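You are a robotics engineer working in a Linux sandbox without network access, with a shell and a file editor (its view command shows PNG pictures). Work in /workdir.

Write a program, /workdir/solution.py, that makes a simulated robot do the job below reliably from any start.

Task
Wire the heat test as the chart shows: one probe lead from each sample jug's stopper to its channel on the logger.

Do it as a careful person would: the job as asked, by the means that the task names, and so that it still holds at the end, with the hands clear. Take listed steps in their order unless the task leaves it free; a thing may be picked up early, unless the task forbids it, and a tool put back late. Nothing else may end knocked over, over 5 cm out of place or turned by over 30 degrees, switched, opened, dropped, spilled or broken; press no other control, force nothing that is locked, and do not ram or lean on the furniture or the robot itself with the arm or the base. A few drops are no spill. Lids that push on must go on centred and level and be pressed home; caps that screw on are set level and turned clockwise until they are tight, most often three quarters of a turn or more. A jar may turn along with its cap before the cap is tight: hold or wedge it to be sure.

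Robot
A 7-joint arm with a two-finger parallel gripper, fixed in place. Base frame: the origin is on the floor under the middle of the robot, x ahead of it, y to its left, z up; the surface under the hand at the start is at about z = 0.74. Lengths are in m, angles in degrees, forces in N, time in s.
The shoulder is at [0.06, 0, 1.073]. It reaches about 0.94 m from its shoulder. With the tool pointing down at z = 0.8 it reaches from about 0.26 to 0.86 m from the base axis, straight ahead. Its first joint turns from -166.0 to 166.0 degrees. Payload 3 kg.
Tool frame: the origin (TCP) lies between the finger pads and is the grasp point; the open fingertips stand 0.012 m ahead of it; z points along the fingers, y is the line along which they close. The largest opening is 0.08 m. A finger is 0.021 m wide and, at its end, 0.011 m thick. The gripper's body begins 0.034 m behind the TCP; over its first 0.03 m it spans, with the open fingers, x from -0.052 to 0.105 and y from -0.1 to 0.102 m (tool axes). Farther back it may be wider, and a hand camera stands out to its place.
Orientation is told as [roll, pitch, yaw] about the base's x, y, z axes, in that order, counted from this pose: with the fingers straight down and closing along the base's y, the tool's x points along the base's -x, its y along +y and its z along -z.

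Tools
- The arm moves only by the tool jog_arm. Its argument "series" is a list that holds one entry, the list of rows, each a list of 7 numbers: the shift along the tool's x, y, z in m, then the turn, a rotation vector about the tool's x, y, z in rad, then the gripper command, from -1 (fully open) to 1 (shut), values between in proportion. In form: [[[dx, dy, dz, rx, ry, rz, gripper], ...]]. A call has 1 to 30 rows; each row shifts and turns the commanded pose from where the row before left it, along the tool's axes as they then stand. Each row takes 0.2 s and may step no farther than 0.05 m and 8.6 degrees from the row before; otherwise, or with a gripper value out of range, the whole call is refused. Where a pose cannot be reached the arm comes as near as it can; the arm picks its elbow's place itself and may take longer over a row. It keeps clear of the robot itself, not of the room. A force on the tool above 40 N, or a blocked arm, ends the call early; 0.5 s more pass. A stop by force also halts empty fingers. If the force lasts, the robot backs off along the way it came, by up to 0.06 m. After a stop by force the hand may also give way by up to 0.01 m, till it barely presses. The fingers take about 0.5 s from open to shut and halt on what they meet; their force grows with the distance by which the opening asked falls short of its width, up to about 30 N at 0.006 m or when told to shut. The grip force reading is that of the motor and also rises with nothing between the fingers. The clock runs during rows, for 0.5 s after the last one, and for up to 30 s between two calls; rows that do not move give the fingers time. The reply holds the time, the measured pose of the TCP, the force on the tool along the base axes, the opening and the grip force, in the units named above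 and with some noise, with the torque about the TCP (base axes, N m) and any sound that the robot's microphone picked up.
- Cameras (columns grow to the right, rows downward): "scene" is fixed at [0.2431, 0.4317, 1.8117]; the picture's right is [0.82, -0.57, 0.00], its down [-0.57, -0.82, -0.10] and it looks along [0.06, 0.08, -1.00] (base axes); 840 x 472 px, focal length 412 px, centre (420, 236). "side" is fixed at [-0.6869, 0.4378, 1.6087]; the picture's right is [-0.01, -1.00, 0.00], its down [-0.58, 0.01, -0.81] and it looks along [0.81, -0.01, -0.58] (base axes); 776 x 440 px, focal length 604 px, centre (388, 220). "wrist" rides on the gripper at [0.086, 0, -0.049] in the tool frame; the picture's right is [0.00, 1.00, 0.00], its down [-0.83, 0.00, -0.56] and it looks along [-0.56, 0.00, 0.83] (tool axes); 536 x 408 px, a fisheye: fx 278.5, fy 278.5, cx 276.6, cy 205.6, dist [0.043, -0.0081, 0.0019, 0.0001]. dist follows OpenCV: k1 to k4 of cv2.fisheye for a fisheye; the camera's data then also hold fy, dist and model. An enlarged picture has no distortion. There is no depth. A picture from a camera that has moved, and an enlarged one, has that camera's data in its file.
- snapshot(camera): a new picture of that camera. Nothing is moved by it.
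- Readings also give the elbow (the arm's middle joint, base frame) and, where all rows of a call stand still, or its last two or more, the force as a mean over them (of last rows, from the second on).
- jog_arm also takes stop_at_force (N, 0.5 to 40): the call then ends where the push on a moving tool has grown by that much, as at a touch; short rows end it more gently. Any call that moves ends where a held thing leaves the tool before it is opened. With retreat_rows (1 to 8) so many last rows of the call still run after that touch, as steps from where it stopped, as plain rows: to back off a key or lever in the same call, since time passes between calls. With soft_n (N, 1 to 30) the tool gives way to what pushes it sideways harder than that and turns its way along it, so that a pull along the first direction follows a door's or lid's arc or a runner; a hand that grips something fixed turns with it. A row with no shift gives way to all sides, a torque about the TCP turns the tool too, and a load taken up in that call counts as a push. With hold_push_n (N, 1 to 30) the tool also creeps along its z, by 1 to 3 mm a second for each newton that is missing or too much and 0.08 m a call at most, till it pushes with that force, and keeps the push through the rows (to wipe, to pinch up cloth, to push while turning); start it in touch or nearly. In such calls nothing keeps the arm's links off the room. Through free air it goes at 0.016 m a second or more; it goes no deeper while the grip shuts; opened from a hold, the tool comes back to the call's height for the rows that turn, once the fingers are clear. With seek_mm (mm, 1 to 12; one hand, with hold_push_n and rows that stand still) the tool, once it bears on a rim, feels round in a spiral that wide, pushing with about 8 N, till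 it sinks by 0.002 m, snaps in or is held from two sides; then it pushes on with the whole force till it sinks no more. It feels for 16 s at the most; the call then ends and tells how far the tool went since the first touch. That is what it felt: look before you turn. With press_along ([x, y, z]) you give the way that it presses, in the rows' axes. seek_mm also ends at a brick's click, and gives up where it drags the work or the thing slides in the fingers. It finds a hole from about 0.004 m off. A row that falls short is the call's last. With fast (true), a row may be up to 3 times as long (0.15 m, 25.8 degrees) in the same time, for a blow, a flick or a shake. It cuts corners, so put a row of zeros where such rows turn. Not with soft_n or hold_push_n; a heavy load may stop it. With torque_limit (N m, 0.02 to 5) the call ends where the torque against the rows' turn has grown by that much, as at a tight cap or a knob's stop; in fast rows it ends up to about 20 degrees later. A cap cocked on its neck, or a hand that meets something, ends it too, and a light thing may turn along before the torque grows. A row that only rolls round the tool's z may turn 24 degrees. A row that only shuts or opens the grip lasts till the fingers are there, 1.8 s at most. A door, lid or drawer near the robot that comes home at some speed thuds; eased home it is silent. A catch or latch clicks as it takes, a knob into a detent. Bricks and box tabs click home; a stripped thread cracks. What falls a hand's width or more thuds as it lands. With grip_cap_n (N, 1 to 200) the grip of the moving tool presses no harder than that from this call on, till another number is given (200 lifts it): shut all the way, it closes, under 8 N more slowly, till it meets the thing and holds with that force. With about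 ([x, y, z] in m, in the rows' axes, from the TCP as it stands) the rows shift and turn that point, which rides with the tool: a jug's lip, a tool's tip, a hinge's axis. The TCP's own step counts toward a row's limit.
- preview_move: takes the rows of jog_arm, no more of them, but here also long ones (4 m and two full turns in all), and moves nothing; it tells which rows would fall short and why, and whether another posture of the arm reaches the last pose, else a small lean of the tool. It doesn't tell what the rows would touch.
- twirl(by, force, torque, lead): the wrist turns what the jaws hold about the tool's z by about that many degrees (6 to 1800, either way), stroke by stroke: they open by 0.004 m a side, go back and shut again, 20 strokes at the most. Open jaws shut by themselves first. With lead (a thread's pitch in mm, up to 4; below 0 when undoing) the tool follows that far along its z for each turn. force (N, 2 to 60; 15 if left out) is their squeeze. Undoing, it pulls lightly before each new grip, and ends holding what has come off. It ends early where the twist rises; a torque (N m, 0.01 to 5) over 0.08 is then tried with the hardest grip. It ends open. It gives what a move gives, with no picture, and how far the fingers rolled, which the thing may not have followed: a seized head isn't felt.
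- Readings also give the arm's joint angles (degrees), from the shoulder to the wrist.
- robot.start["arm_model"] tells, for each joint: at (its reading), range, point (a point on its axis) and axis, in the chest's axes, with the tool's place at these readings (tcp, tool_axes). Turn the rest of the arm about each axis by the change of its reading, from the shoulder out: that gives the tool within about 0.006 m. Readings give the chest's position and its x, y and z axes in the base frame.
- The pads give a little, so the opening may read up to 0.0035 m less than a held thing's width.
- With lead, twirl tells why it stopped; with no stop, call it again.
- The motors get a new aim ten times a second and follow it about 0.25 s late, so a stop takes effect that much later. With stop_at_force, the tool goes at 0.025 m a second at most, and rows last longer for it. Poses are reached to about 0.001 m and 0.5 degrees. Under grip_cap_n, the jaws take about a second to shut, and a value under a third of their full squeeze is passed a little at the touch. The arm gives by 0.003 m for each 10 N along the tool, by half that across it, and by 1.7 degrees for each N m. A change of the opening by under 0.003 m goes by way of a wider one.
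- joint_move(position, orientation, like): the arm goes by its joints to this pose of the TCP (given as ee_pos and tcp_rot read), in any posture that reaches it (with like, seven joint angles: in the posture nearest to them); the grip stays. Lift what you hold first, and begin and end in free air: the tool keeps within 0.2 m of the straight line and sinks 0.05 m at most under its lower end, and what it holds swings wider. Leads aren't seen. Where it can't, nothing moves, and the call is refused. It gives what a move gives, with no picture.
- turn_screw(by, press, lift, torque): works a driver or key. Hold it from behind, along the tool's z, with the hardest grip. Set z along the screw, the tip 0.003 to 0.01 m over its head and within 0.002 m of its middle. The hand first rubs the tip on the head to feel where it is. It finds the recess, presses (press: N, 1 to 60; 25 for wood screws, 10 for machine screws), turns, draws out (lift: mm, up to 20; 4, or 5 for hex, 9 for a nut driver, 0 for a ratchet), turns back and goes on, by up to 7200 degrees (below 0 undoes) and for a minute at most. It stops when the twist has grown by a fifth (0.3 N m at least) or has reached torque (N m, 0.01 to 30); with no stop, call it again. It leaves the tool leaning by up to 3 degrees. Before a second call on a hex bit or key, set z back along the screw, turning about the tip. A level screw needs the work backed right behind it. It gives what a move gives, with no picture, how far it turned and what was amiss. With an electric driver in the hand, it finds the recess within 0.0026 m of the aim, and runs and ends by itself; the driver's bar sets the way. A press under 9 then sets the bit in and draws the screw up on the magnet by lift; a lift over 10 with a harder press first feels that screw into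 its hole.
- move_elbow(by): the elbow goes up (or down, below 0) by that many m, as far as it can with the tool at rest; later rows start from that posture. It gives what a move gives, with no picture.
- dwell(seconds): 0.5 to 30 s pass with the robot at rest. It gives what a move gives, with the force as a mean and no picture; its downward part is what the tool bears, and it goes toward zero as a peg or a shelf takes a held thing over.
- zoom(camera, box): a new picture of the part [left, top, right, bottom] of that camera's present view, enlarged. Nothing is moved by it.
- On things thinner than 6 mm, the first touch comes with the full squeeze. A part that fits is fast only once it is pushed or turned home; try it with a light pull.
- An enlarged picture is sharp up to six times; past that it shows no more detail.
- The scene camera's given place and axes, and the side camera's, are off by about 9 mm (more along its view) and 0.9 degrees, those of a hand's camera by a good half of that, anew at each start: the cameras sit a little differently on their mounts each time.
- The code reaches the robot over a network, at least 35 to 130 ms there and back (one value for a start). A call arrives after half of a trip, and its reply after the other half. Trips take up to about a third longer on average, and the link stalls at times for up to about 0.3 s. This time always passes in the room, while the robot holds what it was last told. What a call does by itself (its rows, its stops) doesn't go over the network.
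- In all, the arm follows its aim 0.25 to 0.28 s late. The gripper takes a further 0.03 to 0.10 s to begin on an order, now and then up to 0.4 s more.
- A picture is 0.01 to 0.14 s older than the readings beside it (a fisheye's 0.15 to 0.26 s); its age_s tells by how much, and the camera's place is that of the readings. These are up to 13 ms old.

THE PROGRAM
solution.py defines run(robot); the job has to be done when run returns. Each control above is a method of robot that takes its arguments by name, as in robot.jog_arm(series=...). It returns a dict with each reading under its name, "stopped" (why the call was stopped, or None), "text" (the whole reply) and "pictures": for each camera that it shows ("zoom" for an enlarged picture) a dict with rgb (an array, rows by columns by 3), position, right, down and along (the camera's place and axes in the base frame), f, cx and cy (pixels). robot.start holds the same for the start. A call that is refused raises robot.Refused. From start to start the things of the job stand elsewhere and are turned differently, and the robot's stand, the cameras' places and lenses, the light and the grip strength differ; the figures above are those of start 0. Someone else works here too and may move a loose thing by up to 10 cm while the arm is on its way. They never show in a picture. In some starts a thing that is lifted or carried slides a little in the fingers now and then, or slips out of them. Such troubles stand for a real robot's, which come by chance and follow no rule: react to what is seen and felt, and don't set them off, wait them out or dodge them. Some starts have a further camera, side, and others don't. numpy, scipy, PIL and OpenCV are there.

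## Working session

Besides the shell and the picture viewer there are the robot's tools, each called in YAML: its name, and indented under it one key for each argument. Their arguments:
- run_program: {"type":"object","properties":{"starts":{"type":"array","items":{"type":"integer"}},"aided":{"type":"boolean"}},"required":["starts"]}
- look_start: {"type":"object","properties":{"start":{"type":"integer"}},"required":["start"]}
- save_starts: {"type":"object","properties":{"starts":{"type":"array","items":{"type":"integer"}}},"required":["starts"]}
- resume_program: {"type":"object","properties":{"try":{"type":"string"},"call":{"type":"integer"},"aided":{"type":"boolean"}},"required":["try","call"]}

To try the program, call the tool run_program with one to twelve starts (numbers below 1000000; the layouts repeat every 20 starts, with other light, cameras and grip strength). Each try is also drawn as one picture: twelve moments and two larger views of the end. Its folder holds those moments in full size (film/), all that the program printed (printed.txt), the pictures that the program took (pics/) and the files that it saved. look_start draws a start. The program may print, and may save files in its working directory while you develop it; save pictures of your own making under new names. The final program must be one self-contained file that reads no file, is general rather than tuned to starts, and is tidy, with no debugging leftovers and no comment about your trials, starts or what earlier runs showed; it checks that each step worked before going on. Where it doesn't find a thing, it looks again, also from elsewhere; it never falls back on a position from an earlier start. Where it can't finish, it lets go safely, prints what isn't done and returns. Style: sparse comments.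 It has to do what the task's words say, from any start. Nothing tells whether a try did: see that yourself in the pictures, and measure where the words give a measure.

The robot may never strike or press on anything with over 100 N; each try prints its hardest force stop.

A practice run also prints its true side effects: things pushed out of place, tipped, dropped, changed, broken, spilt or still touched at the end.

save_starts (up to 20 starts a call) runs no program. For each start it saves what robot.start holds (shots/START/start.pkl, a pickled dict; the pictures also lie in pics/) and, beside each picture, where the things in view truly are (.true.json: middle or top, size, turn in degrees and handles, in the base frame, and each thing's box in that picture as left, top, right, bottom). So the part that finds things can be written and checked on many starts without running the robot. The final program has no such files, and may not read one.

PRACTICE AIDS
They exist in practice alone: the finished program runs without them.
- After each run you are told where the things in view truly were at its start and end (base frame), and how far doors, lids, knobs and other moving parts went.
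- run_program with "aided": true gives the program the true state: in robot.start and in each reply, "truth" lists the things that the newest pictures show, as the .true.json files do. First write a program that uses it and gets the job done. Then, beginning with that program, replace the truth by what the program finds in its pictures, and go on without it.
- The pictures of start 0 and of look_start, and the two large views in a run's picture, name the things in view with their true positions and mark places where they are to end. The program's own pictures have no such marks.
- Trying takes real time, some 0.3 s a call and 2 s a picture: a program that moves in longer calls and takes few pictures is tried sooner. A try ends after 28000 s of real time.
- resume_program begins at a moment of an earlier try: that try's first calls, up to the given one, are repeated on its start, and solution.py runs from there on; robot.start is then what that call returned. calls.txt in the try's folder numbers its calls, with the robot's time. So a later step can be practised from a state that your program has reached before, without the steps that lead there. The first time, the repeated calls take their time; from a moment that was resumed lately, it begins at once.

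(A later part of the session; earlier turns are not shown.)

```bash
cd /workdir && cat src/a_base.py src/b_arm.py src/c_see.py
```

```text
"""Wires the heat test: a probe lead from each jug's stopper to the channel that the chart gives it."""
import contextlib
import functools
import itertools
from dataclasses import dataclass, field, replace

import cv2
import numpy as np
from scipy import ndimage
from scipy.optimize import least_squares, linear_sum_assignment
from scipy.sparse import csr_matrix
from scipy.sparse.csgraph import dijkstra
from scipy.spatial.transform import Rotation

X, Y, Z = np.eye(3)
FINGERS_DOWN = np.diag([-1.0, 1.0, -1.0])
NOMINAL_TABLE = 0.74

CHANNELS = 4
SOCKET_HEIGHT = 0.036
SOCKET_PITCH = 0.040
SOCKET_RADIUS = 0.00735
LOGGER_SIZE = np.array([0.180, 0.102, 0.085])
JUG_HEIGHT = 0.244
JUG_PROFILE = ([0.0, 0.02, 0.08, 0.13, 0.17, 0.195, 0.205, 0.222, 0.228, 0.244],
               [0.060, 0.064, 0.068, 0.065, 0.056, 0.047, 0.062, 0.062, 0.034, 0.034])


class Trouble(Exception):
    """A step could not be done."""


# ---------------------------------------------------------------- geometry

def unit(v):
    v = np.asarray(v, float)
    return v / (np.linalg.norm(v, axis=-1, keepdims=True) + 1e-12)


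def flat(v):
    return np.asarray(v, float) * [1, 1, 0]


def dist(a, b):
    return float(np.linalg.norm(np.subtract(a, b)))


def turn(axis, degrees):
    return Rotation.from_rotvec(unit(axis) * np.radians(degrees)).as_matrix()


def rotvec(matrix):
    return Rotation.from_matrix(matrix).as_rotvec()


def heading(angle):
    return np.array([np.cos(angle), np.sin(angle), 0.0])


def bearing(v):
    return float(np.arctan2(v[1], v[0]))


def hold(tip_way, lean, side=-Z):
    """Tool axes for holding a thing that points along tip_way, with the camera looking at its tip.

    side is the way from the hand to the thing across its axis; the fingers lean towards the tip.
    """
    across = unit(side - tip_way * (side @ tip_way))
    c, s = np.cos(np.radians(lean)), np.sin(np.radians(lean))
    z, x = across * c + tip_way * s, tip_way * c - across * s
    return np.column_stack([x, np.cross(z, x), z])


def peaks(score, spacing, floor):
    """Rows and columns of the local maxima above floor, best first."""
    found = np.argwhere((score >= ndimage.maximum_filter(score, spacing)) & (score > floor))
    return found[np.argsort(-score[tuple(found.T)])]


def refined_peak(score):
    """The maximum of a score map as (column, row) to a fraction of a pixel, and its value."""
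    row, col = np.unravel_index(np.argmax(score), score.shape)
    place = []
    for line, i in ((score[row], col), (score[:, col], row)):
        shift = 0.0
        if 0 < i < len(line) - 1:
            shift = 0.5 * (line[i + 1] - line[i - 1]) / (2 * line[i] - line[i - 1] - line[i + 1] + 1e-9)
        place.append(i + shift)
    return np.array(place), float(score[row, col])


# ---------------------------------------------------------------- pictures

class Sheet:
    """A pixel grid laid on a plane in the room."""

    def __init__(self, centre, right, down, width, height, step):
        self.right, self.down, self.step = right, down, step
        self.shape = (int(round(height / step)) | 1, int(round(width / step)) | 1)
        self.origin = centre - step * (right * (self.shape[1] // 2) + down * (self.shape[0] // 2))

    def point(self, col, row):
        col, row = np.asarray(col, float)[..., None], np.asarray(row, float)[..., None]
        return self.origin + self.step * (col * self.right + row * self.down)

    def pixel(self, point):
        offset = np.asarray(point) - self.origin
        return np.stack([offset @ self.right, offset @ self.down], -1) / self.step

    def points(self):
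        return self.point(*np.meshgrid(np.arange(self.shape[1]), np.arange(self.shape[0])))


class View:
    """A picture with its camera; mount is the camera's shift and turn from its given place."""

    def __init__(self, picture, mount=None, tool=None, opening=0.08):
        self.rgb = np.asarray(picture["rgb"])[..., :3].astype(np.float32)
        self.given_place = np.array(picture["position"], float)
        axes = np.column_stack([picture["right"], picture["down"], picture["along"]])
        self.given_axes = Rotation.from_matrix(axes).as_matrix()
        self.focal = np.array([picture["f"], picture.get("fy") or picture["f"]], float)
        self.centre = np.array([picture["cx"], picture["cy"]], float) - 0.5
        self.fisheye = picture.get("dist") if "fish" in str(picture.get("model")) else None
        self.tool, self.opening = tool, opening
        self.remount(np.zeros(6) if mount is None else mount)

    def remount(self, mount):
        self.place = self.given_place + self.given_axes @ mount[:3]
        self.axes = self.given_axes @ cv2.Rodrigues(np.array(mount[3:6], float))[0]

    def project(self, points):
        local = (np.asarray(points) - self.place) @ self.axes
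        if self.fisheye is None:
            scale = 1 / np.maximum(local[..., 2], 1e-4)
        else:
            radius = np.hypot(local[..., 0], local[..., 1]) + 1e-12
            angle = np.arctan2(radius, local[..., 2])
            scale = angle * np.polyval(np.r_[self.fisheye[::-1], 1], angle ** 2) / radius
        return local[..., :2] * scale[..., None] * self.focal + self.centre

    def ray(self, pixel):
        x = (np.asarray(pixel, float) - self.centre) / self.focal
        if self.fisheye is not None:
            x = cv2.fisheye.undistortPoints(x.reshape(1, 1, 2), np.eye(3), np.array(self.fisheye)).ravel()
        return self.axes @ unit(np.r_[x, 1])

    def hit(self, pixel, height):
        ray = self.ray(pixel)
        return self.place + ray * (height - self.place[2]) / min(ray[2], -1e-6)

    def sample(self, points):
        """Colours at a 2-D array of points, and where they are in the picture and not behind a finger."""
        pixels = np.clip(self.project(points), -100, 5000).astype(np.float32)
        colours = cv2.remap(self.rgb, pixels, None, cv2.INTER_CUBIC, borderMode=cv2.BORDER_REPLICATE)
        seen = cv2.remap(self.unhidden(), pixels, None, cv2.INTER_NEAREST) > 0
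        return np.clip(colours, 0, 255), seen

    def unhidden(self):
        mask = np.ones(self.rgb.shape[:2], np.uint8)
        if self.tool is not None:
            place, axes = self.tool
            for side in (-1, 1):
                corners = [[x, side * (self.opening / 2 + y), z] for x in (-0.013, 0.013)
                           for y, z in ((-0.002, 0.014), (0.018, 0.014), (-0.002, -0.034), (0.032, -0.034))]
                outline = np.clip(self.project(place + np.array(corners) @ axes.T), -20000, 20000)
                cv2.fillConvexPoly(mask, cv2.convexHull(outline.astype(np.int32)), 0)
        return mask


def grey(rgb):
    return rgb.mean(-1)


def blur(image, sigma):
    return cv2.GaussianBlur(image.astype(np.float32), (0, 0), sigma)


def greenness(rgb):
    return (rgb[..., 1] - rgb[..., 0]) / (rgb[..., 1] + rgb[..., 0] + 12)


def yellowness(rgb):
    red, green, blue = np.moveaxis(rgb, -1, 0)
    return (np.minimum(red * 0.85, green * 1.3) - blue - 2 * np.maximum(green - red, 0)) / (red + 40)


def match(image, template):
    """Normalised correlation, the same size as the image."""
    rows, cols = template.shape[0] // 2, template.shape[1] // 2
    padded = cv2.copyMakeBorder(image.astype(np.float32), rows, rows, cols, cols, cv2.BORDER_REPLICATE)
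    return cv2.matchTemplate(padded, template.astype(np.float32), cv2.TM_CCOEFF_NORMED)


def rings(radii, shades, step):
    """A picture of concentric bands; the last radius only sets its size."""
    half = int(round(radii[-1] / step))
    radius = np.hypot(*np.mgrid[-half:half + 1, -half:half + 1]) * step
    picture = np.full(radius.shape, float(shades[0]))
    for edge, inner, outer in zip(radii, shades, shades[1:]):
        picture += (outer - inner) * np.clip((radius - edge) / step + 0.5, 0, 1)
    return blur(picture, 0.7)


def probe_sightings(view, height):
    """Places of small yellow things that lie on green."""
    count, labels, stats, centres = cv2.connectedComponentsWithStats((yellowness(view.rgb) > 0.45).astype(np.uint8))
    green = greenness(view.rgb) > 0.08
    places = []
    for i in range(1, count):
        place = view.hit(centres[i], height)
        scale = view.focal[0] / dist(place, view.place)
        if not 6e-5 < stats[i, cv2.CC_STAT_AREA] / scale ** 2 < 1.2e-3 or np.linalg.norm(flat(place)) > 1.0:
            continue
        col, row, half = int(centres[i][0]), int(centres[i][1]), int(0.03 * scale) + 2
        if green[max(row - half, 0):row + half, max(col - half, 0):col + half].mean() > 0.3:
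            places.append(place)
    return places


# ---------------------------------------------------------------- the room and the arm

CABLE_PULL = 4.0


@dataclass(eq=False)
class Jug:
    hole: np.ndarray
    colour: np.ndarray = None
    channel: int = None
    wired: bool = False


@dataclass
class Room:
    """What the arm has to keep clear of. Till the jugs are found, all below their tops counts as taken."""
    table: float = NOMINAL_TABLE
    logger: np.ndarray = None
    back: np.ndarray = None
    edge: float = -0.25
    jugs: list = field(default_factory=list)
    plugged: set = field(default_factory=set)

    @property
    def right(self):
        return np.cross(self.back, Z)

    def at(self, right, back, up):
        return flat(self.logger) + right * self.right + back * self.back + (self.table + up) * Z

    def local(self, points):
        return (points - self.at(0, 0, 0)) @ np.column_stack([self.right, self.back, Z])

    def socket(self, index):
        return self.at((index - 1.5) * SOCKET_PITCH, 0, SOCKET_HEIGHT)

    def gap(self, points):
        """Distance from the things on and around the bench; the bench top itself is left out."""
        if not self.jugs:
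            return points[..., 2] - self.table - JUG_HEIGHT
        local = self.local(points)
        right, back, up = np.moveaxis(local, -1, 0)
        outside = np.abs(local - [0, LOGGER_SIZE[1] / 2, 0]) - LOGGER_SIZE * [0.5, 0.5, 1]
        gap = np.linalg.norm(np.maximum(outside, 0), axis=-1) + np.minimum(outside.max(-1), 0)
        gap = np.minimum(gap, np.maximum(0.19 - back, up - 0.5))
        span = max(0.34, *(abs(self.local(jug.hole)[0]) for jug in self.jugs))
        gap = np.minimum(gap, span + 0.19 - np.abs(right))
        for index in self.plugged:
            offset = local - self.local(self.socket(index))
            gap = np.minimum(gap, np.linalg.norm(offset + Y * np.clip(-offset[..., 1:2], 0, 0.04), axis=-1) - 0.006)
        girth = np.interp(up, *JUG_PROFILE)
        for jug in self.jugs:
            radial = np.linalg.norm(points[..., :2] - jug.hole[:2], axis=-1)
            above = up - JUG_HEIGHT
            gap = np.minimum(gap, np.where(above > 0, np.hypot(np.maximum(radial - 0.05, 0), above), radial - girth))
            if jug.wired:
                gap = np.minimum(gap, np.hypot(radial, np.maximum(np.abs(above) - 0.06, 0)) - 0.008)
        return gap


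def box_points(x, y, z, step=0.014):
    grid = np.array(list(itertools.product(
        *(np.linspace(a, b, int(np.ceil((b - a) / step)) + 1) for a, b in (x, y, z)))))
    return grid[(np.isclose(grid, [x[0], y[0], z[0]]) | np.isclose(grid, [x[1], y[1], z[1]])).sum(1) >= 2]


HAND = np.vstack([
    box_points((-0.020, 0.020), (-0.102, 0.102), (-0.100, -0.034)),
    box_points((-0.020, 0.020), (-0.102, 0.102), (-0.078, -0.056)),
    box_points((-0.032, 0.032), (-0.050, 0.050), (-0.112, -0.065), 0.025),
    box_points((-0.052, -0.029), (-0.016, 0.016), (-0.082, -0.046), 0.02),
    box_points((0.074, 0.106), (-0.013, 0.013), (-0.084, -0.052), 0.02),
    box_points((-0.030, 0.030), (-0.090, -0.040), (-0.137, -0.112), 0.03),
])


def finger_points(opening):
    tips = box_points((-0.0105, 0.0105), (opening / 2, opening / 2 + 0.012), (-0.008, 0.012), 0.03)
    roots = box_points((-0.0105, 0.0105), (opening / 2, opening / 2 + 0.026), (-0.034, -0.030), 0.03)
    return np.vstack([tips, roots, tips * [1, -1, 1], roots * [1, -1, 1]])


class Arm:
    """Kinematics for many postures at once."""

    def __init__(self, start):
        model = start["arm_model"]
        chest, chest_axes = np.array(start["chest position"]), np.array(start["chest axes"])
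        self.zero = np.radians(model["at"])
        self.low, self.high = np.radians(model["range"]).T
        self.points = chest + np.array(model["point"]) @ chest_axes
        self.axes = unit(np.array(model["axis"]) @ chest_axes)
        self.tcp = chest + np.array(model["tcp"]) @ chest_axes
        self.tool = Rotation.from_matrix((np.array(model["tool_axes"]) @ chest_axes).T).as_matrix()
        self.skews = [np.cross(np.eye(3), axis) for axis in self.axes]

    def chain(self, q):
        """Tool places and axes, and each joint's point and axis."""
        angles = (np.atleast_2d(q) - self.zero)[..., None, None]
        frame, shift = np.eye(3) * np.ones((len(angles), 1, 1)), 0.0
        points, axes = [], []
        for i, skew in enumerate(self.skews):
            points.append(frame @ self.points[i] + shift)
            axes.append(frame @ self.axes[i])
            frame = frame @ (np.eye(3) + np.sin(angles[:, i]) * skew + (1 - np.cos(angles[:, i])) * (skew @ skew))
            shift = points[-1] - frame @ self.points[i]
        return frame @ self.tcp + shift, frame @ self.tool, np.stack(points, 1), np.stack(axes, 1)

    def solve(self, place, axes, q, rounds=25):
        """Postures near q that put the tool at the pose, and which of them do."""
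        q = np.atleast_2d(q).copy()
        for _ in range(rounds):
            tcp, tool, points, joint_axes = self.chain(q)
            error = np.hstack([place - tcp, 0.3 * rotvec(axes @ tool.transpose(0, 2, 1))])
            if np.abs(error).max() < 1e-5:
                break
            columns = np.concatenate([np.cross(joint_axes, tcp[:, None] - points), 0.3 * joint_axes], 2)
            normal = columns.transpose(0, 2, 1) @ columns + 2e-5 * np.eye(6)
            step = (columns @ np.linalg.solve(normal, error[..., None]))[..., 0]
            q = np.clip(q + step / np.maximum(np.abs(step).max(1, keepdims=True) / 0.5, 1), self.low, self.high)
        return q, np.abs(error).max(1) < 4e-4

    def link_gap(self, q, room):
        tcp, tool, points, axes = self.chain(q)
        wrist, fore, pivot, roll = points[:, 5], axes[:, 4], axes[:, 5], tool[:, :, 2]
        flange = tcp - 0.207 * roll
        balls = [(wrist, 0.054), (wrist + 0.07 * pivot, 0.055), (wrist - 0.07 * fore + 0.09 * pivot, 0.042),
                 (wrist - 0.13 * fore + 0.08 * pivot, 0.042), (wrist - 0.19 * fore + 0.04 * pivot, 0.055),
                 (wrist - 0.25 * fore, 0.06), (wrist - 0.32 * fore, 0.065), (points[:, 3], 0.09),
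                 (flange - 0.04 * roll, 0.052), (flange + 0.01 * roll, 0.052), (flange + 0.06 * roll, 0.047),
                 ((wrist + flange) / 2, 0.052)]
        centres, radii = np.stack([centre for centre, _ in balls], 1), [radius for _, radius in balls]
< truncated lines 354-454 >
...ax() / 0.07) + 3) for a, b in zip(stops, stops[1:])])
        places, axes = self.arm.chain(q)[:2]
        gap = np.minimum.reduce([*self.hand_gap(places, axes), self.arm.link_gap(q, self.room)])
        gone = np.r_[0, np.cumsum(np.linalg.norm(np.diff(places, axis=0), axis=1))]
        wanted = np.minimum(0.03, np.minimum(gap[0] + 0.1 * gone, gap[-1] + 0.1 * (gone[-1] - gone)) - 0.004)
        if (gap < wanted).any():
            return np.inf
        if len(self.load):
            stretch = np.linalg.norm(places - self.tether, axis=1)
            out = self.room.local(places)[:, 1]
            if stretch.max() > max(0.5, *(stretch[[0, -1]] + 0.02)) or out.min() < min(-0.2, *(out[[0, -1]] - 0.02)):
                return np.inf
        turned = np.linalg.norm(rotvec(axes[:-1].transpose(0, 2, 1) @ axes[1:]), axis=1).sum()
        return 4 * gone[-1] + turned * (2.0 if len(self.load) else 0.3)

    def routes(self, start, goal):
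        yield [start, goal]
        toward_robot = -heading(bearing(self.aim[0])) if self.room.back is None else -self.room.back
        for up, near in ((0.06, 0.02), (0.03, 0.08), (0.12, 0.06), (0.22, 0.05), (0.12, 0.14), (0.32, 0.08)):
            detours = []
            for q in (start, (start + goal) / 2, goal):
                place, axes = self.arm.chain(q)[:2]
                moved, reached = self.arm.solve(place[0] + up * Z + near * toward_robot, axes[0], q)
                detours.append(moved[0] if reached[0] else q)
            for chosen in ((1,), (0,), (2,), (0, 2), (0, 1, 2)):
                yield [start, *(detours[i] for i in chosen), goal]

    def plan(self, place, axes, then=None):
        """Postures to go through to a pose; the last also suits going on straight to the place then."""
        start = self.joints()
        goals, costs = self.arm.postures(place if then is None else then, axes, self.room, start)
        best, best_cost, tried = None, np.inf, []
        for goal, cost in zip(goals, costs):
            if cost > best_cost or len(tried) == 8:
                break
            if any(np.abs(goal - other).max() < 0.3 for other in tried):
                continue
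            tried.append(goal)
            goal, reached = self.arm.solve(place, axes, goal)
            if not reached[0] or self.arm.link_gap(goal, self.room)[0] < 0.008:
                continue
            for stops in self.routes(start, goal[0]):
                total = cost + self.route_cost(stops)
                if total < best_cost:
                    best, best_cost = stops, total
                if np.isfinite(total):
                    break
        return best

    def reach(self, place, axes, then=None):
        """Goes to a pose through free air, if there is a way."""
        stops = self.plan(place, axes, then)
        if stops is None:
            return False
        move, stride = (self.tow, 0.3) if len(self.load) else (self.swing, 0.9)
        for a, b in zip(stops, stops[1:]):
            for q in np.linspace(a, b, int(np.abs(b - a).max() / stride) + 2)[1:]:
                places, frames = self.arm.chain(q)[:2]
                if np.allclose(q, stops[-1]):
                    places, frames = [place], [axes]
                move(places[0], frames[0], q)
        if dist(self.pose()[0], place) > 0.008:
            raise Trouble("the arm fell short")
        return True

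    def swing(self, place, axes, q):
        angles = Rotation.from_matrix(axes @ FINGERS_DOWN).as_euler("xyz", degrees=True)
        try:
            self.note(self.robot.joint_move(position=place.tolist(), orientation=angles.tolist(),
                                            like=np.degrees(q).tolist()), (place, axes))
        except self.robot.Refused:
            self.line(place, axes)
        if self.reading["stopped"]:
            raise Trouble(f"the arm was stopped: {self.reading['stopped']}")

    def tow(self, place, axes, q):
        """Goes on with a lead in the fingers, but no farther once its cable draws taut."""
        self.trail.append((*self.pose(), self.joints()))
        for _ in range(3):
            stopped = self.line(place, axes, stop_at_force=CABLE_PULL)
            print("   tow", int(stopped), round(np.linalg.norm(self.reading["ft_force"]), 1), round(np.abs(self.joints() - q).max(), 2), round(dist(self.pose()[0], place) * 1000), *(round(self.arm.link_gap(a, self.room)[0] * 1000) for a in (q, self.joints())), (self.joints() - q).round(2))
            if self.reading["grip_width"] < 0.001:
                raise Trouble("the lead has slipped out of the fingers")
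            if np.linalg.norm(self.reading["ft_force"]) > CABLE_PULL and np.linalg.norm(self.rest()) > 0.75 * CABLE_PULL:
                raise Trouble("the lead is caught")
            if not stopped:
                break
        if np.abs(self.joints() - q).max() > 0.15 or dist(self.pose()[0], place) > 0.005:
            self.swing(place, axes, q)

    def retrace(self):
        """Takes a lead back the way it came."""
        while self.trail:
            self.swing(*self.trail.pop())

    def gaze(self, target, distance, pitch, yaw, roll=0.0):
        """The tool pose from which the wrist camera looks at a point."""
        ahead = heading(yaw)
        along = ahead * np.cos(np.radians(pitch)) - Z * np.sin(np.radians(pitch))
        right = turn(along, roll) @ np.cross(Z, ahead)
        axes = np.column_stack([right, np.cross(along, right), along]) @ self.eye_axes.T
        return target - distance * along - axes @ self.eye_place, axes

    def look_from(self, target, distance, *angles):
        """Points the camera at a target, from farther off where there is no room; tells whether it could."""
        for extra in (0, 0.03, 0.06, 0.1, 0.15):
            place, axes = self.gaze(target, distance + extra, *angles)
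            if min(gap[0] for gap in self.hand_gap(place, axes)) > 0.03 and self.reach(place, axes):
                self.rest()
                return True
        return False

    def picture(self, target=None, radius=None):
        """The wrist camera's whole view, or the part round a point, enlarged."""
        if target is None:
            picture = self.robot.snapshot(camera="wrist")["pictures"]["wrist"]
        else:
            place, axes = self.pose()
            view = View(self.wrist)
            view.given_place, view.given_axes = place + axes @ self.eye_place, axes @ self.eye_axes
            view.remount(self.mount)
            size = np.array(view.rgb.shape[1::-1])
            half = np.clip(view.focal[0] * np.arctan(radius / dist(target, view.place)), 20, size.min() // 2)
            middle = np.clip(view.project(target), half, size - half)
            box = [int(edge) for edge in np.r_[middle - half, middle + half]]
            picture = self.robot.zoom(camera="wrist", box=box)["pictures"]["zoom"]
        return View(picture, self.mount, self.pose(), self.reading["grip_width"])


# ---------------------------------------------------------------- finding the logger and the jugs

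def socket_picture(step):
    return rings((0.002, 0.003, SOCKET_RADIUS, 0.0105), (0.25, 0.55, 0.35, 1.0), step)


def locate_logger(view, around, table):
    """The middle of a row of four sockets and the way into them, or None."""
    back = unit(flat(around - view.place))
    sheet = Sheet(flat(around) + (table + SOCKET_HEIGHT) * Z, np.cross(back, Z), -back, 0.6, 0.45, 0.001)
    colours, seen = view.sample(sheet.points())
    shade = grey(colours)
    score = match(shade, socket_picture(sheet.step)) * seen * (blur(shade, 2) < 0.9 * blur(shade, 9))
    near_best = ndimage.maximum_filter(score, 3)
    best, best_score = None, 0.6
    for a, b in itertools.permutations(peaks(score, 9, 0.5)[:60], 2):
        if a[1] < b[1] and abs(dist(a, b) * sheet.step - 3 * SOCKET_PITCH) < 0.008:
            values = near_best[tuple(np.rint(np.linspace(a, b, 4)).astype(int).T)]
            if values.mean() > best_score and values.min() > 0.45:
                best, best_score = (sheet.point(a[1], a[0]), sheet.point(b[1], b[0])), values.mean()
    return best and ((best[0] + best[1]) / 2, np.cross(Z, unit(best[1] - best[0])))


def socket_pixels(view, room, slack):
    """Where each socket is in the picture, looked for within slack of where it should be."""
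    sheet = Sheet(room.logger, room.right, -Z, 0.15 + 2 * slack, 0.03 + 2 * slack, 0.00025)
    colours, seen = view.sample(sheet.points())
    template = socket_picture(sheet.step)
    score = match(grey(colours), template) * ndimage.minimum_filter(seen, len(template))
    expected = np.rint([sheet.pixel(room.socket(i)) for i in range(4)]).astype(int)

    def window(pixel, half):
        return score[pixel[1] - half:pixel[1] + half + 1, pixel[0] - half:pixel[0] + half + 1]

    wide, narrow = int(slack / sheet.step), 14
    offset = np.rint(refined_peak(sum(window(pixel, wide) for pixel in expected))[0] - wide).astype(int)
    found = []
    for i, pixel in enumerate(expected + offset):
        place, value = refined_peak(window(pixel, narrow))
        if value > 0.7:
            found.append((i, view.project(sheet.point(*(pixel + place - narrow)))))
    return found


def adjust(sightings, room):
    """Fits the logger's place and the camera's mount to sightings of the sockets; gives the mount and the miss."""
    def misses(x):
        room.logger, room.back, room.table = x[6:9].copy(), heading(x[9]), x[8] - SOCKET_HEIGHT
        errors = [x[:3] / [0.005, 0.005, 0.01], x[3:6] / 0.008, [(room.table - NOMINAL_TABLE) / 0.01]]
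        for view, found in sightings:
            view.remount(x[:6])
            for i, pixel in found:
                socket = room.socket(i)
                errors.append((view.project(socket) - pixel) / view.focal * dist(socket, view.place) / 0.0002)
        return np.concatenate(errors)

    start = np.r_[np.zeros(6), room.logger, bearing(room.back)]
    fit = least_squares(misses, start, loss="soft_l1", f_scale=2.0, x_scale=0.01)
    return fit.x[:6], 0.0002 * float(np.sqrt(np.mean(misses(fit.x)[7:] ** 2)))


def stopper_picture(step, size=0.022):
    return rings((0.0024, 0.0045, 0.009, size), (0.25, 0.85, 0.15, 1.0), step)


def locate_stoppers(view, around, room, width, depth, step=0.001):
    """The holes in the stoppers near a point, the clearest first."""
    sheet = Sheet(flat(around) + (room.table + JUG_HEIGHT) * Z, room.right, -room.back, width, depth, step)
    colours, seen = view.sample(sheet.points())
    blue = colours[..., 2]
    score = match(blue, stopper_picture(step)) * seen * (blur(blue, 0.004 / step) < 0.8 * blur(blue, 0.013 / step))
    return [sheet.point(*(refined_peak(score[row - 1:row + 2, col - 1:col + 2])[0] + [col - 1, row - 1]))
            for row, col in peaks(score, int(0.09 / step), 0.78) if min(row, col) > 0]


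def jug_colour(view, jug, table):
    facing = bearing(view.place - jug.hole)
    points = [[flat(jug.hole) + np.interp(up, *JUG_PROFILE) * heading(facing + angle) + (table + up) * Z
               for angle in np.linspace(-0.6, 0.6, 12)] for up in np.linspace(0.07, 0.17, 12)]
    colours, seen = view.sample(np.array(points))
    return np.median(colours[seen], axis=0) if seen.mean() > 0.4 else None


# ---------------------------------------------------------------- reading the chart

def glyph(ink):
    """A sign's ink, cut out and brought to a standard size."""
    rows, cols = np.nonzero(ink > 0.45 * ink.max())
    cut = ink[max(rows.min() - 1, 0):rows.max() + 2, max(cols.min() - 1, 0):cols.max() + 2]
    cut = blur(cv2.resize(cut, (20, 28), interpolation=cv2.INTER_AREA), 1.3)
    return unit((cut - cut.mean()).ravel())


def socket_labels(view, room):
    """The digit under each socket."""
    labels = []
    for i in range(4):
        sheet = Sheet(room.socket(i) - 0.022 * Z, room.right, -Z, 0.026, 0.023, 0.0005)
        shade = grey(view.sample(sheet.points())[0])
        labels.append(glyph(np.clip(1 - shade / np.percentile(shade, 85, axis=1, keepdims=True), 0, 1)))
    return labels


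def chart_rows(view, around, room):
    """For each arrow on the chart: the colour of the jug drawn before it and the last sign after it."""
    facing = unit(around - view.place)
    right = unit(room.right - facing * (room.right @ facing))
    colours = view.sample(Sheet(around, right, np.cross(facing, right), 0.56, 0.5, 0.0005).points())[0]
    darkest = colours.min(-1)
    paper = cv2.morphologyEx(blur(darkest, 1), cv2.MORPH_CLOSE, np.ones((71, 71), np.uint8))
    ink = np.clip(1 - darkest / (paper + 1), 0, 1) * (paper > 0.55 * np.percentile(paper, 85))
    _, labels, stats, _ = cv2.connectedComponentsWithStats((ink > 0.25).astype(np.uint8))
    arrows = []
    for i, (left, top, width, height, _) in enumerate(stats):
        thickness = (labels[top:top + height, left:left + width] == i).sum(0)
        if i and 45 < width < 160 and 2.3 < width / height < 6 and thickness[:int(0.6 * width)].max() < 0.65 * height:
            arrows.append((left, top + height // 2, width))
    columns = [[b for b in arrows if abs(b[0] - a[0]) < a[2] / 2] for a in arrows]
    solid = cv2.erode((ink > 0.2).astype(np.uint8), np.ones((17, 17), np.uint8)) > 0
    rows = []
    for left, row, width in max(columns, key=len, default=[]):
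        band = slice(max(row - int(0.3 * width), 0), row + int(0.3 * width))
        after = ink[band, left + width + 2:]
        inked = np.flatnonzero(after.max(0) > 0.55 * after[:, :2 * width].max())
        text = np.split(inked, np.flatnonzero(np.diff(inked) > 0.3 * width) + 1)[0]
        icon = np.flatnonzero(solid[row, :left])
        if len(text) > 9 and len(icon):
            last = text[np.argmax(np.diff(text) * (text[1:] > text[-1] - 0.4 * width)) + 1:]
            icon = icon[icon > icon[-1] - 0.2 * width]
            rows.append((np.median(colours[row, icon], axis=0), glyph(after[:, max(last[0] - 4, 0):last[-1] + 5])))
    return rows


def hue(colour):
    return np.r_[colour / (colour.sum() + 30), colour.sum() / 1000]


def best_pairs(cost):
    """The cheapest assignment of rows to columns, and by how much the next one is dearer."""
    orders = list(itertools.permutations(range(cost.shape[1]), cost.shape[0]))
    totals = np.array([cost[np.arange(len(cost)), order].sum() for order in orders])
    ranking = np.argsort(totals)
    return orders[ranking[0]], totals[ranking[1]] - totals[ranking[0]] if len(orders) > 1 else np.inf


def read_chart(rows, labels, jugs):
    """The socket for each jug, or None where the reading isn't sure."""
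    if len(rows) != len(jugs):
        return None
    likeness = np.array([[sign @ label for label in labels] for _, sign in rows])
    sockets, sign_lead = best_pairs(1 - likeness)
    row_of, colour_lead = best_pairs(np.array([[dist(hue(jug.colour), hue(c)) for c, _ in rows] for jug in jugs]))
    if sign_lead < 0.15 or colour_lead < 0.15 or likeness[np.arange(len(rows)), sockets].min() < 0.6:
        return None
    return [sockets[row] for row in row_of]
```

```bash
cd /workdir && sed -n 1,330p src/f_job.py
```

```text
# ---------------------------------------------------------------- the job

STANDOFF = {PLUG: 0.025, PROBE: 0.06}
PECKS = ((0, 0), (-1, 0), (1, 0), (-2, 0), (2, 0), (0, 1), (0, -1), (-3, 0), (3, 0))
SEATED_WITHIN = 0.003
HOLDING_WIDTH = 0.007
MOST_STEPS = 48


@dataclass(eq=False)
class Lead:
    """astray holds the ends that have fallen, each with the bench as it looked before."""
    ends: dict
    jug: Jug
    seated: set = field(default_factory=set)
    astray: dict = field(default_factory=dict)
    searches: int = 0
    tried: dict = field(default_factory=lambda: {PLUG: [], PROBE: []})


def same_way_round(end, before):
    """An end that is half hidden and has hardly moved still points the way it did."""
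    if end.score > 0.68 or end.way @ before.way > 0 or dist(end.middle, before.middle) > 0.04 or before.bench is None:
        return end
    return replace(end.bench.fit(end.kind, end.middle, bearing(-end.way), 24), bench=end.bench)


class Survey:
    """Finds the logger, the jugs, the chart's pairs and the leads, and keeps track of them."""

    def __init__(self, robot):
        self.robot, self.room = robot, Room()
        self.hand = Hand(robot, self.room)
        self.leads, self.bench = [], None

    @property
    def yaw(self):
        return bearing(self.room.back)

    def lookouts(self):
        """Places where the logger may be, each with the way to look at it."""
        seen = [place for picture in self.robot.start["pictures"].values()
                for place in probe_sightings(View(picture), NOMINAL_TABLE)]
        if seen:
            middle = np.median(seen, axis=0)
            for swing in (0, 0.4, -0.4):
                yield flat(middle) + 0.15 * heading(bearing(middle) + swing), bearing(middle) + swing
        for angle in np.radians([0, 30, -30, 60, -60, 90, -90, 120, -120]):
            yield 0.62 * heading(angle), angle

    def find_logger(self):
        """Finds the logger and sets the camera's mount by it; gives the pictures of its sockets' numbers."""
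        hand, room = self.hand, self.room
        for place, yaw in self.lookouts():
            room.table, room.jugs, hand.mount = NOMINAL_TABLE, [], np.zeros(6)
            target = place + (room.table + SOCKET_HEIGHT) * Z
            if not hand.look_from(target, 0.5, 52, yaw):
                continue
            first = hand.picture(target, 0.26)
            found = locate_logger(first, target, room.table)
            if found:
                room.logger, room.back = found
                self.find_jugs()
                labels = self.calibrate(first) if room.jugs else None
                if labels:
                    return labels
        raise Trouble("the logger isn't found")

    def calibrate(self, first):
        hand, room, labels = self.hand, self.room, None
        sightings, miss = [(first, socket_pixels(first, room, 0.01))], np.inf
        for i, (distance, pitch, swing, roll) in enumerate((
                (0.33, 40, 0, 0), (0.29, 32, -30, 0), (0.29, 60, -30, 30), (0.27, 70, 0, 0),
                (0.29, 60, 30, -30), (0.29, 32, 30, 0), (0.2, 48, 0, 0))):
            if hand.look_from(room.logger, distance, pitch, self.yaw + np.radians(swing), roll):
                view = hand.picture(room.logger, 0.095)
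                found = socket_pixels(view, room, 0.02 if i < 3 else 0.008)
                if len(found) < 2 and len(sightings) < 2:
                    return None
                sightings.append((view, found))
                hand.mount, miss = adjust(sightings, room)
        print("   calibrated", len(sightings), round(miss * 1000, 2), hand.mount * 1000)
        return socket_labels(sightings[1][0], room) if len(sightings) > 3 and miss < 0.001 else None

    def jug_views(self):
        for right, distance, pitch in ((0, 0.33, 58), (-0.2, 0.3, 65), (0.2, 0.3, 65), (0, 0.42, 45)):
            if self.hand.look_from(self.room.at(right, 0.03, JUG_HEIGHT), distance, pitch, self.yaw):
                yield self.hand.picture()

    def find_jugs(self):
        """Finds the stoppers that have no probe yet, wherever they now stand."""
        room = self.room
        missing = [jug for jug in room.jugs if not jug.wired]
        for view in self.jug_views():
            holes = locate_stoppers(view, room.at(0, 0.02, 0), room, 1.1, 0.34)
            holes = [hole for hole in holes if all(dist(hole, jug.hole) > 0.05 for jug in room.jugs if jug not in missing)]
            moves = np.array([dist(jug.hole, hole) for jug in missing for hole in holes]).reshape(len(missing), len(holes))
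            pairs = [(missing[i], holes[j]) for i, j in zip(*linear_sum_assignment(moves)) if moves[i, j] < 0.13]
            for jug, hole in pairs:
                if dist(jug.hole, hole) > 0.01: print("   JUG MOVED", room.local(jug.hole), room.local(hole))
                jug.hole = hole
                missing.remove(jug)
            if not self.leads:
                spare = [hole for hole in holes if all(dist(hole, jug.hole) > 0.1 for jug in room.jugs)]
                room.jugs += [Jug(hole) for hole in spare[:CHANNELS - len(room.jugs)]]
                for jug in room.jugs:
                    jug.colour = jug_colour(view, jug, room.table) if jug.colour is None else jug.colour
            if not missing and len(room.jugs) == CHANNELS and all(jug.colour is not None for jug in room.jugs):
                break

    def find_channels(self, labels):
        hand, room = self.hand, self.room
        chart = room.at(0, 0.25, 0.28)
        for distance, pitch, swing in ((0.45, 32, 0), (0.4, 22, 0), (0.52, 32, 0.2), (0.52, 32, -0.2), (0.36, 40, 0)):
            if hand.look_from(chart, distance, pitch, self.yaw + swing):
                channels = read_chart(chart_rows(hand.picture(chart, 0.28), chart, room), labels, room.jugs)
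                if channels:
                    for jug, channel in zip(room.jugs, channels):
                        jug.channel = channel
                    return
        raise Trouble("the chart can't be read")

    def bench_views(self):
        hand, room = self.hand, self.room
        for right, distance in ((0, 0.36), (-0.2, 0.3), (0.2, 0.3), (-0.38, 0.3), (0.38, 0.3)):
            if hand.look_from(room.at(right, -0.13, 0), distance, 72, self.yaw):
                view = hand.picture()
                if self.bench is None:
                    room.edge = bench_edge(view, room) + 0.004
                bench = Bench(view, room, room.at(0, -0.12, 0), 1.2, 0.46, 0.001)
                if right == 0 or self.bench is None:
                    self.bench = bench
                yield view, bench

    def sightings(self):
        """The loose ends seen so far, after each further look at the bench."""
        found = []
        for view, bench in self.bench_views():
            hidden = [view.hit(view.project(self.home(lead, kind).middle), self.room.table + 0.006)
                      for lead in self.leads for kind in lead.seated]
            for end in bench.ends(PLUG) + bench.ends(PROBE):
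                if all(dist(end.middle, place) > 0.015 for place in hidden):
                    end.bench = bench
                    found.append(end)
            found.sort(key=lambda end: -end.score)
            found = [end for i, end in enumerate(found)
                     if all(dist(end.middle, other.middle) > 0.012 or end.kind is not other.kind for other in found[:i])]
            yield {kind: [end for end in found if end.kind is kind] for kind in (PLUG, PROBE)}

    def find_leads(self):
        """Pairs plugs with probes, and gives each lead the channel that spares crossing the others."""
        room, count, found = self.room, len(self.room.jugs), {}
        for found in self.sightings():
            if all(len(ends) >= count and ends[count - 1].score > 0.5 for ends in found.values()):
                break
        if not found or any(len(ends) < count for ends in found.values()):
            raise Trouble("not all the leads can be seen")
        plugs, probes = found[PLUG][:count], found[PROBE][:count]
        plugs.sort(key=lambda plug: np.arctan2(*room.local(plug.along(-0.12))[:2] * [1, -1]))
        trails = [self.bench.follow(plug) for plug in plugs]
        order = best_pairs(np.array([[side_by_side_cost(plug, probe) + min(link_cost(trail, probe), 60) / 3
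                                      for probe in probes] for plug, trail in zip(plugs, trails)]))[0]
        jugs = sorted(room.jugs, key=lambda jug: jug.channel)
        self.leads = [Lead({PLUG: plug, PROBE: probes[i]}, jug) for plug, i, jug in zip(plugs, order, jugs)]

    def track(self):
        """Finds the loose ends again; gives those that were seen, with their leads."""
        seen = []
        for found in self.sightings():
            seen, sure = [], True
            for kind, ends in found.items():
                leads = [lead for lead in self.leads if kind not in lead.seated]
                moves = np.array([[0.25 if kind in lead.astray else dist(lead.ends[kind].middle, end.middle)
                                   for end in ends] for lead in leads]).reshape(len(leads), len(ends))
                doubts = np.array([max(0.6 - end.score, 0) for end in ends])
                pairs = list(zip(*linear_sum_assignment(np.minimum(moves, 0.04) + 0.1 * moves + 0.2 * doubts)))
                sure &= len(pairs) == len(leads) and all(moves[i, j] < 0.03 or doubts[j] < 0.05 for i, j in pairs)
                seen += [(leads[i], same_way_round(ends[j], leads[i].ends[kind])) for i, j in pairs]
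            if sure:
                break
        for lead, end in seen:
            if dist(lead.ends[end.kind].middle, end.middle) > 0.012: print("   moved", end.kind.name, lead.jug.channel + 1, self.room.local(lead.ends[end.kind].middle)[:2].round(3), self.room.local(end.middle)[:2].round(3), round(end.score, 2))
            lead.ends[end.kind] = end
        return seen

    def home(self, lead, kind):
        """An end as it stands when it is seated."""
        if kind is PLUG:
            return End(kind, self.room.socket(lead.jug.channel), self.room.back)
        return End(kind, lead.jug.hole, -Z)

    def survey(self):
        self.hand.grip(0.08)
        labels = self.find_logger()
        self.find_jugs()
        self.find_channels(labels)
        self.find_leads()


class Job(Survey):
    def __init__(self, robot):
        super().__init__(robot)
        self.held = self.taken = self.way_out = self.way_back = None
        self.confirmed = set()

    def mark(self, lead, kind, seated):
        (lead.seated.add if seated else lead.seated.discard)(kind)
        lead.jug.wired = PROBE in lead.seated
        self.room.plugged = {lead.jug.channel for lead in self.leads if PLUG in lead.seated}

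    def by_cable(self, lead, end):
        """The ways to take a lead by its cable, near an end that is seen."""
        bench, before = end.bench, lead.astray.get(end.kind)
        points = bench.cable(end, 32) if before is None else bench.strayed_cable(end, before)[:32]
        return cable_pinches(end, points, bench, self.hand, lead.tried[end.kind])

    def choose(self, seen):
        """The end to take next, with its pinches: plugs before probes, and what lies free before what doesn't."""
        def rank(lead, end):
            outer = abs(lead.jug.channel - 1.5) > 1
            return (4 + outer if end.kind is PROBE else 1 - outer) + 0.6 * len(lead.tried[end.kind])

        best = None
        for lead, end in sorted(seen, key=lambda pair: rank(*pair)):
            if (best and best[0] < rank(lead, end)) or (end.kind is PROBE and PLUG not in lead.seated):
                continue
            options = pinches(end, end.bench, self.hand, lead.tried[end.kind])
            if not options or options[0].cost > 7:
                options = sorted(options + self.by_cable(lead, end), key=lambda pinch: pinch.cost)
            if options:
                choice = rank(lead, end) + 8 * options[0].dirt + 0.1 * options[0].cost, lead, end, options
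                best = min(best or choice, choice, key=lambda entry: entry[0])
        return best and best[1:]

    def hover(self, options):
        """Goes above the best pinch that the arm can get to."""
        tried = []
        for pinch in options:
            if len(tried) < 8 and not any(pinch.like(other) for other in tried):
                if self.hand.reach(pinch.place + hover_offset(self.room), pinch.axes, pinch.place):
                    return pinch
                tried.append(pinch)
        raise Trouble("the arm can't get at the lead")

    def look_closer(self, lead, end, pinch):
        """Sees the end from close by and sets the pinch by that, or turns to its cable where it doesn't lie free."""
        hand, kind, tried = self.hand, end.kind, lead.tried[end.kind]
        hand.rest()
        close = Bench(hand.picture(end.middle, 0.075), self.room, end.middle, 0.2, 0.2, 0.0005)
        sharp, reverse = (close.fit(kind, end.middle, bearing(way), 24) for way in (end.way, -end.way))
        print("   refit", round(sharp.score, 2), "COVERED" * bool(close.covered(sharp)), "REVERSED" * bool(reverse.score > sharp.score + 0.04))
        if reverse.score > sharp.score + 0.04:
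            sharp = reverse
        if sharp.score < 0.42:
            raise Trouble(f"the {kind.name} is no longer there")
        sharp.bench, lead.ends[kind] = end.bench, sharp
        options = pinches(sharp, close, hand, tried)
        free = options and options[0].dirt < 0.5 and not close.covered(sharp)
        if not free and sum(other.handle.limp for other in tried) < 4:
            cables = [option for option in self.by_cable(lead, sharp) if option.dirt < 0.5]
            if cables:
                return self.hover(cables)
        alike = [option for option in options if option.way @ pinch.way > 0.9 and option.cost < options[0].cost + 1]
        return alike[0] if alike else self.hover(options)

    def close_on(self, pinch):
        """Goes down to the bench and shuts the fingers, gently at first; gives the width held."""
        hand, above = self.hand, pinch.place + 0.02 * Z
        print("   pinch", "firm" if pinch.handle.firm else (round(pinch.handle.along * 1000), pinch.handle.radius), "raised" if pinch.raised else "", "open", round(pinch.opening, 3), "dirt", round(pinch.dirt, 2), "lean", round(np.degrees(np.arccos(-pinch.axes[2, 2]))))
        hand.grip(pinch.opening)
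        if hand.line(above, pinch.axes, stop_at_force=5):
            raise Trouble("the hand met something on its way down")
        hand.settle(above, pinch.axes)
        touched = hand.line(pinch.place + 0.005 * Z, step=0.003, stop_at_force=4)
        if touched or hand.line(pinch.place + (-0.003 if pinch.handle.thin else 0.001) * Z, step=0.001, stop_at_force=3):
            hand.shift(0.001 * Z)
        print("   down", ((hand.pose()[0] - pinch.place) * 1000).round(1))
        if hand.pose()[0][2] > self.room.table + TOUCH_HEIGHT + OVER_CABLES + 0.005:
            raise Trouble("the hand can't get down to the bench")
        hand.grip(0.0, grip_cap_n=12)
        width = hand.grip(0.0, grip_cap_n=200)
        print("   closed", width, ((hand.pose()[0] - pinch.place) * 1000).round(1))
        if width < 2 * pinch.handle.radius - 0.0035:
            raise Trouble("the fingers missed the lead")
        self.way_back = hand.pose()[0]
        return width

    def take(self, lead, end, pinch):
        """Picks an end up; tells whether it is held well enough to be put in."""
        hand, room, kind, handle = self.hand, self.room, end.kind, pinch.handle
        square = self.close_on(pinch) < 2 * handle.radius + 0.001
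        place = hand.pose()[0]
        if square:
            way = pinch.way * np.sign(pinch.way @ end.way)
            end = End(kind, flat(place) - way * handle.along + (room.table + kind.radius) * Z, way)
        self.grasp(end)
        self.taken = lead
        lead.astray.pop(kind, None)
        other = PROBE if kind is PLUG else PLUG
        hand.tether = (self.home(lead, other) if other in lead.seated else lead.ends[other]).tail
        return handle.firm and square and place[2] < room.table + TOUCH_HEIGHT + 0.0035

    def grasp(self, end):
        """Notes how an end sits in the hand."""
        place, axes = self.hand.pose()
        self.held = End(end.kind, axes.T @ (end.front - place), axes.T @ end.way)
        self.hand.load = self.held.along(np.linspace(-end.kind.body, end.kind.pin, 6))

    def in_hand(self):
        place, axes = self.hand.pose()
        return End(self.held.kind, place + axes @ self.held.front, axes @ self.held.way)

    def inspect(self, over_stopper=False):
        """Looks how the end sits in the fingers now; gives the picture."""
        self.hand.rest()
        if self.hand.reading["grip_width"] < HOLDING_WIDTH:
            raise Trouble("the end has slipped out of the fingers")
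        guess = self.in_hand()
        view = self.hand.picture(guess.along(guess.kind.pin / 2 - 0.018), 0.055)
        end = held_end(view, guess, over_stopper)
        if end is None:
            raise Trouble("the end sits badly in the fingers")
        self.grasp(end)
        return view

    def let_go(self, away):
        """Opens just enough to come free, and fully only once the hand is away."""
        hand = self.hand
```

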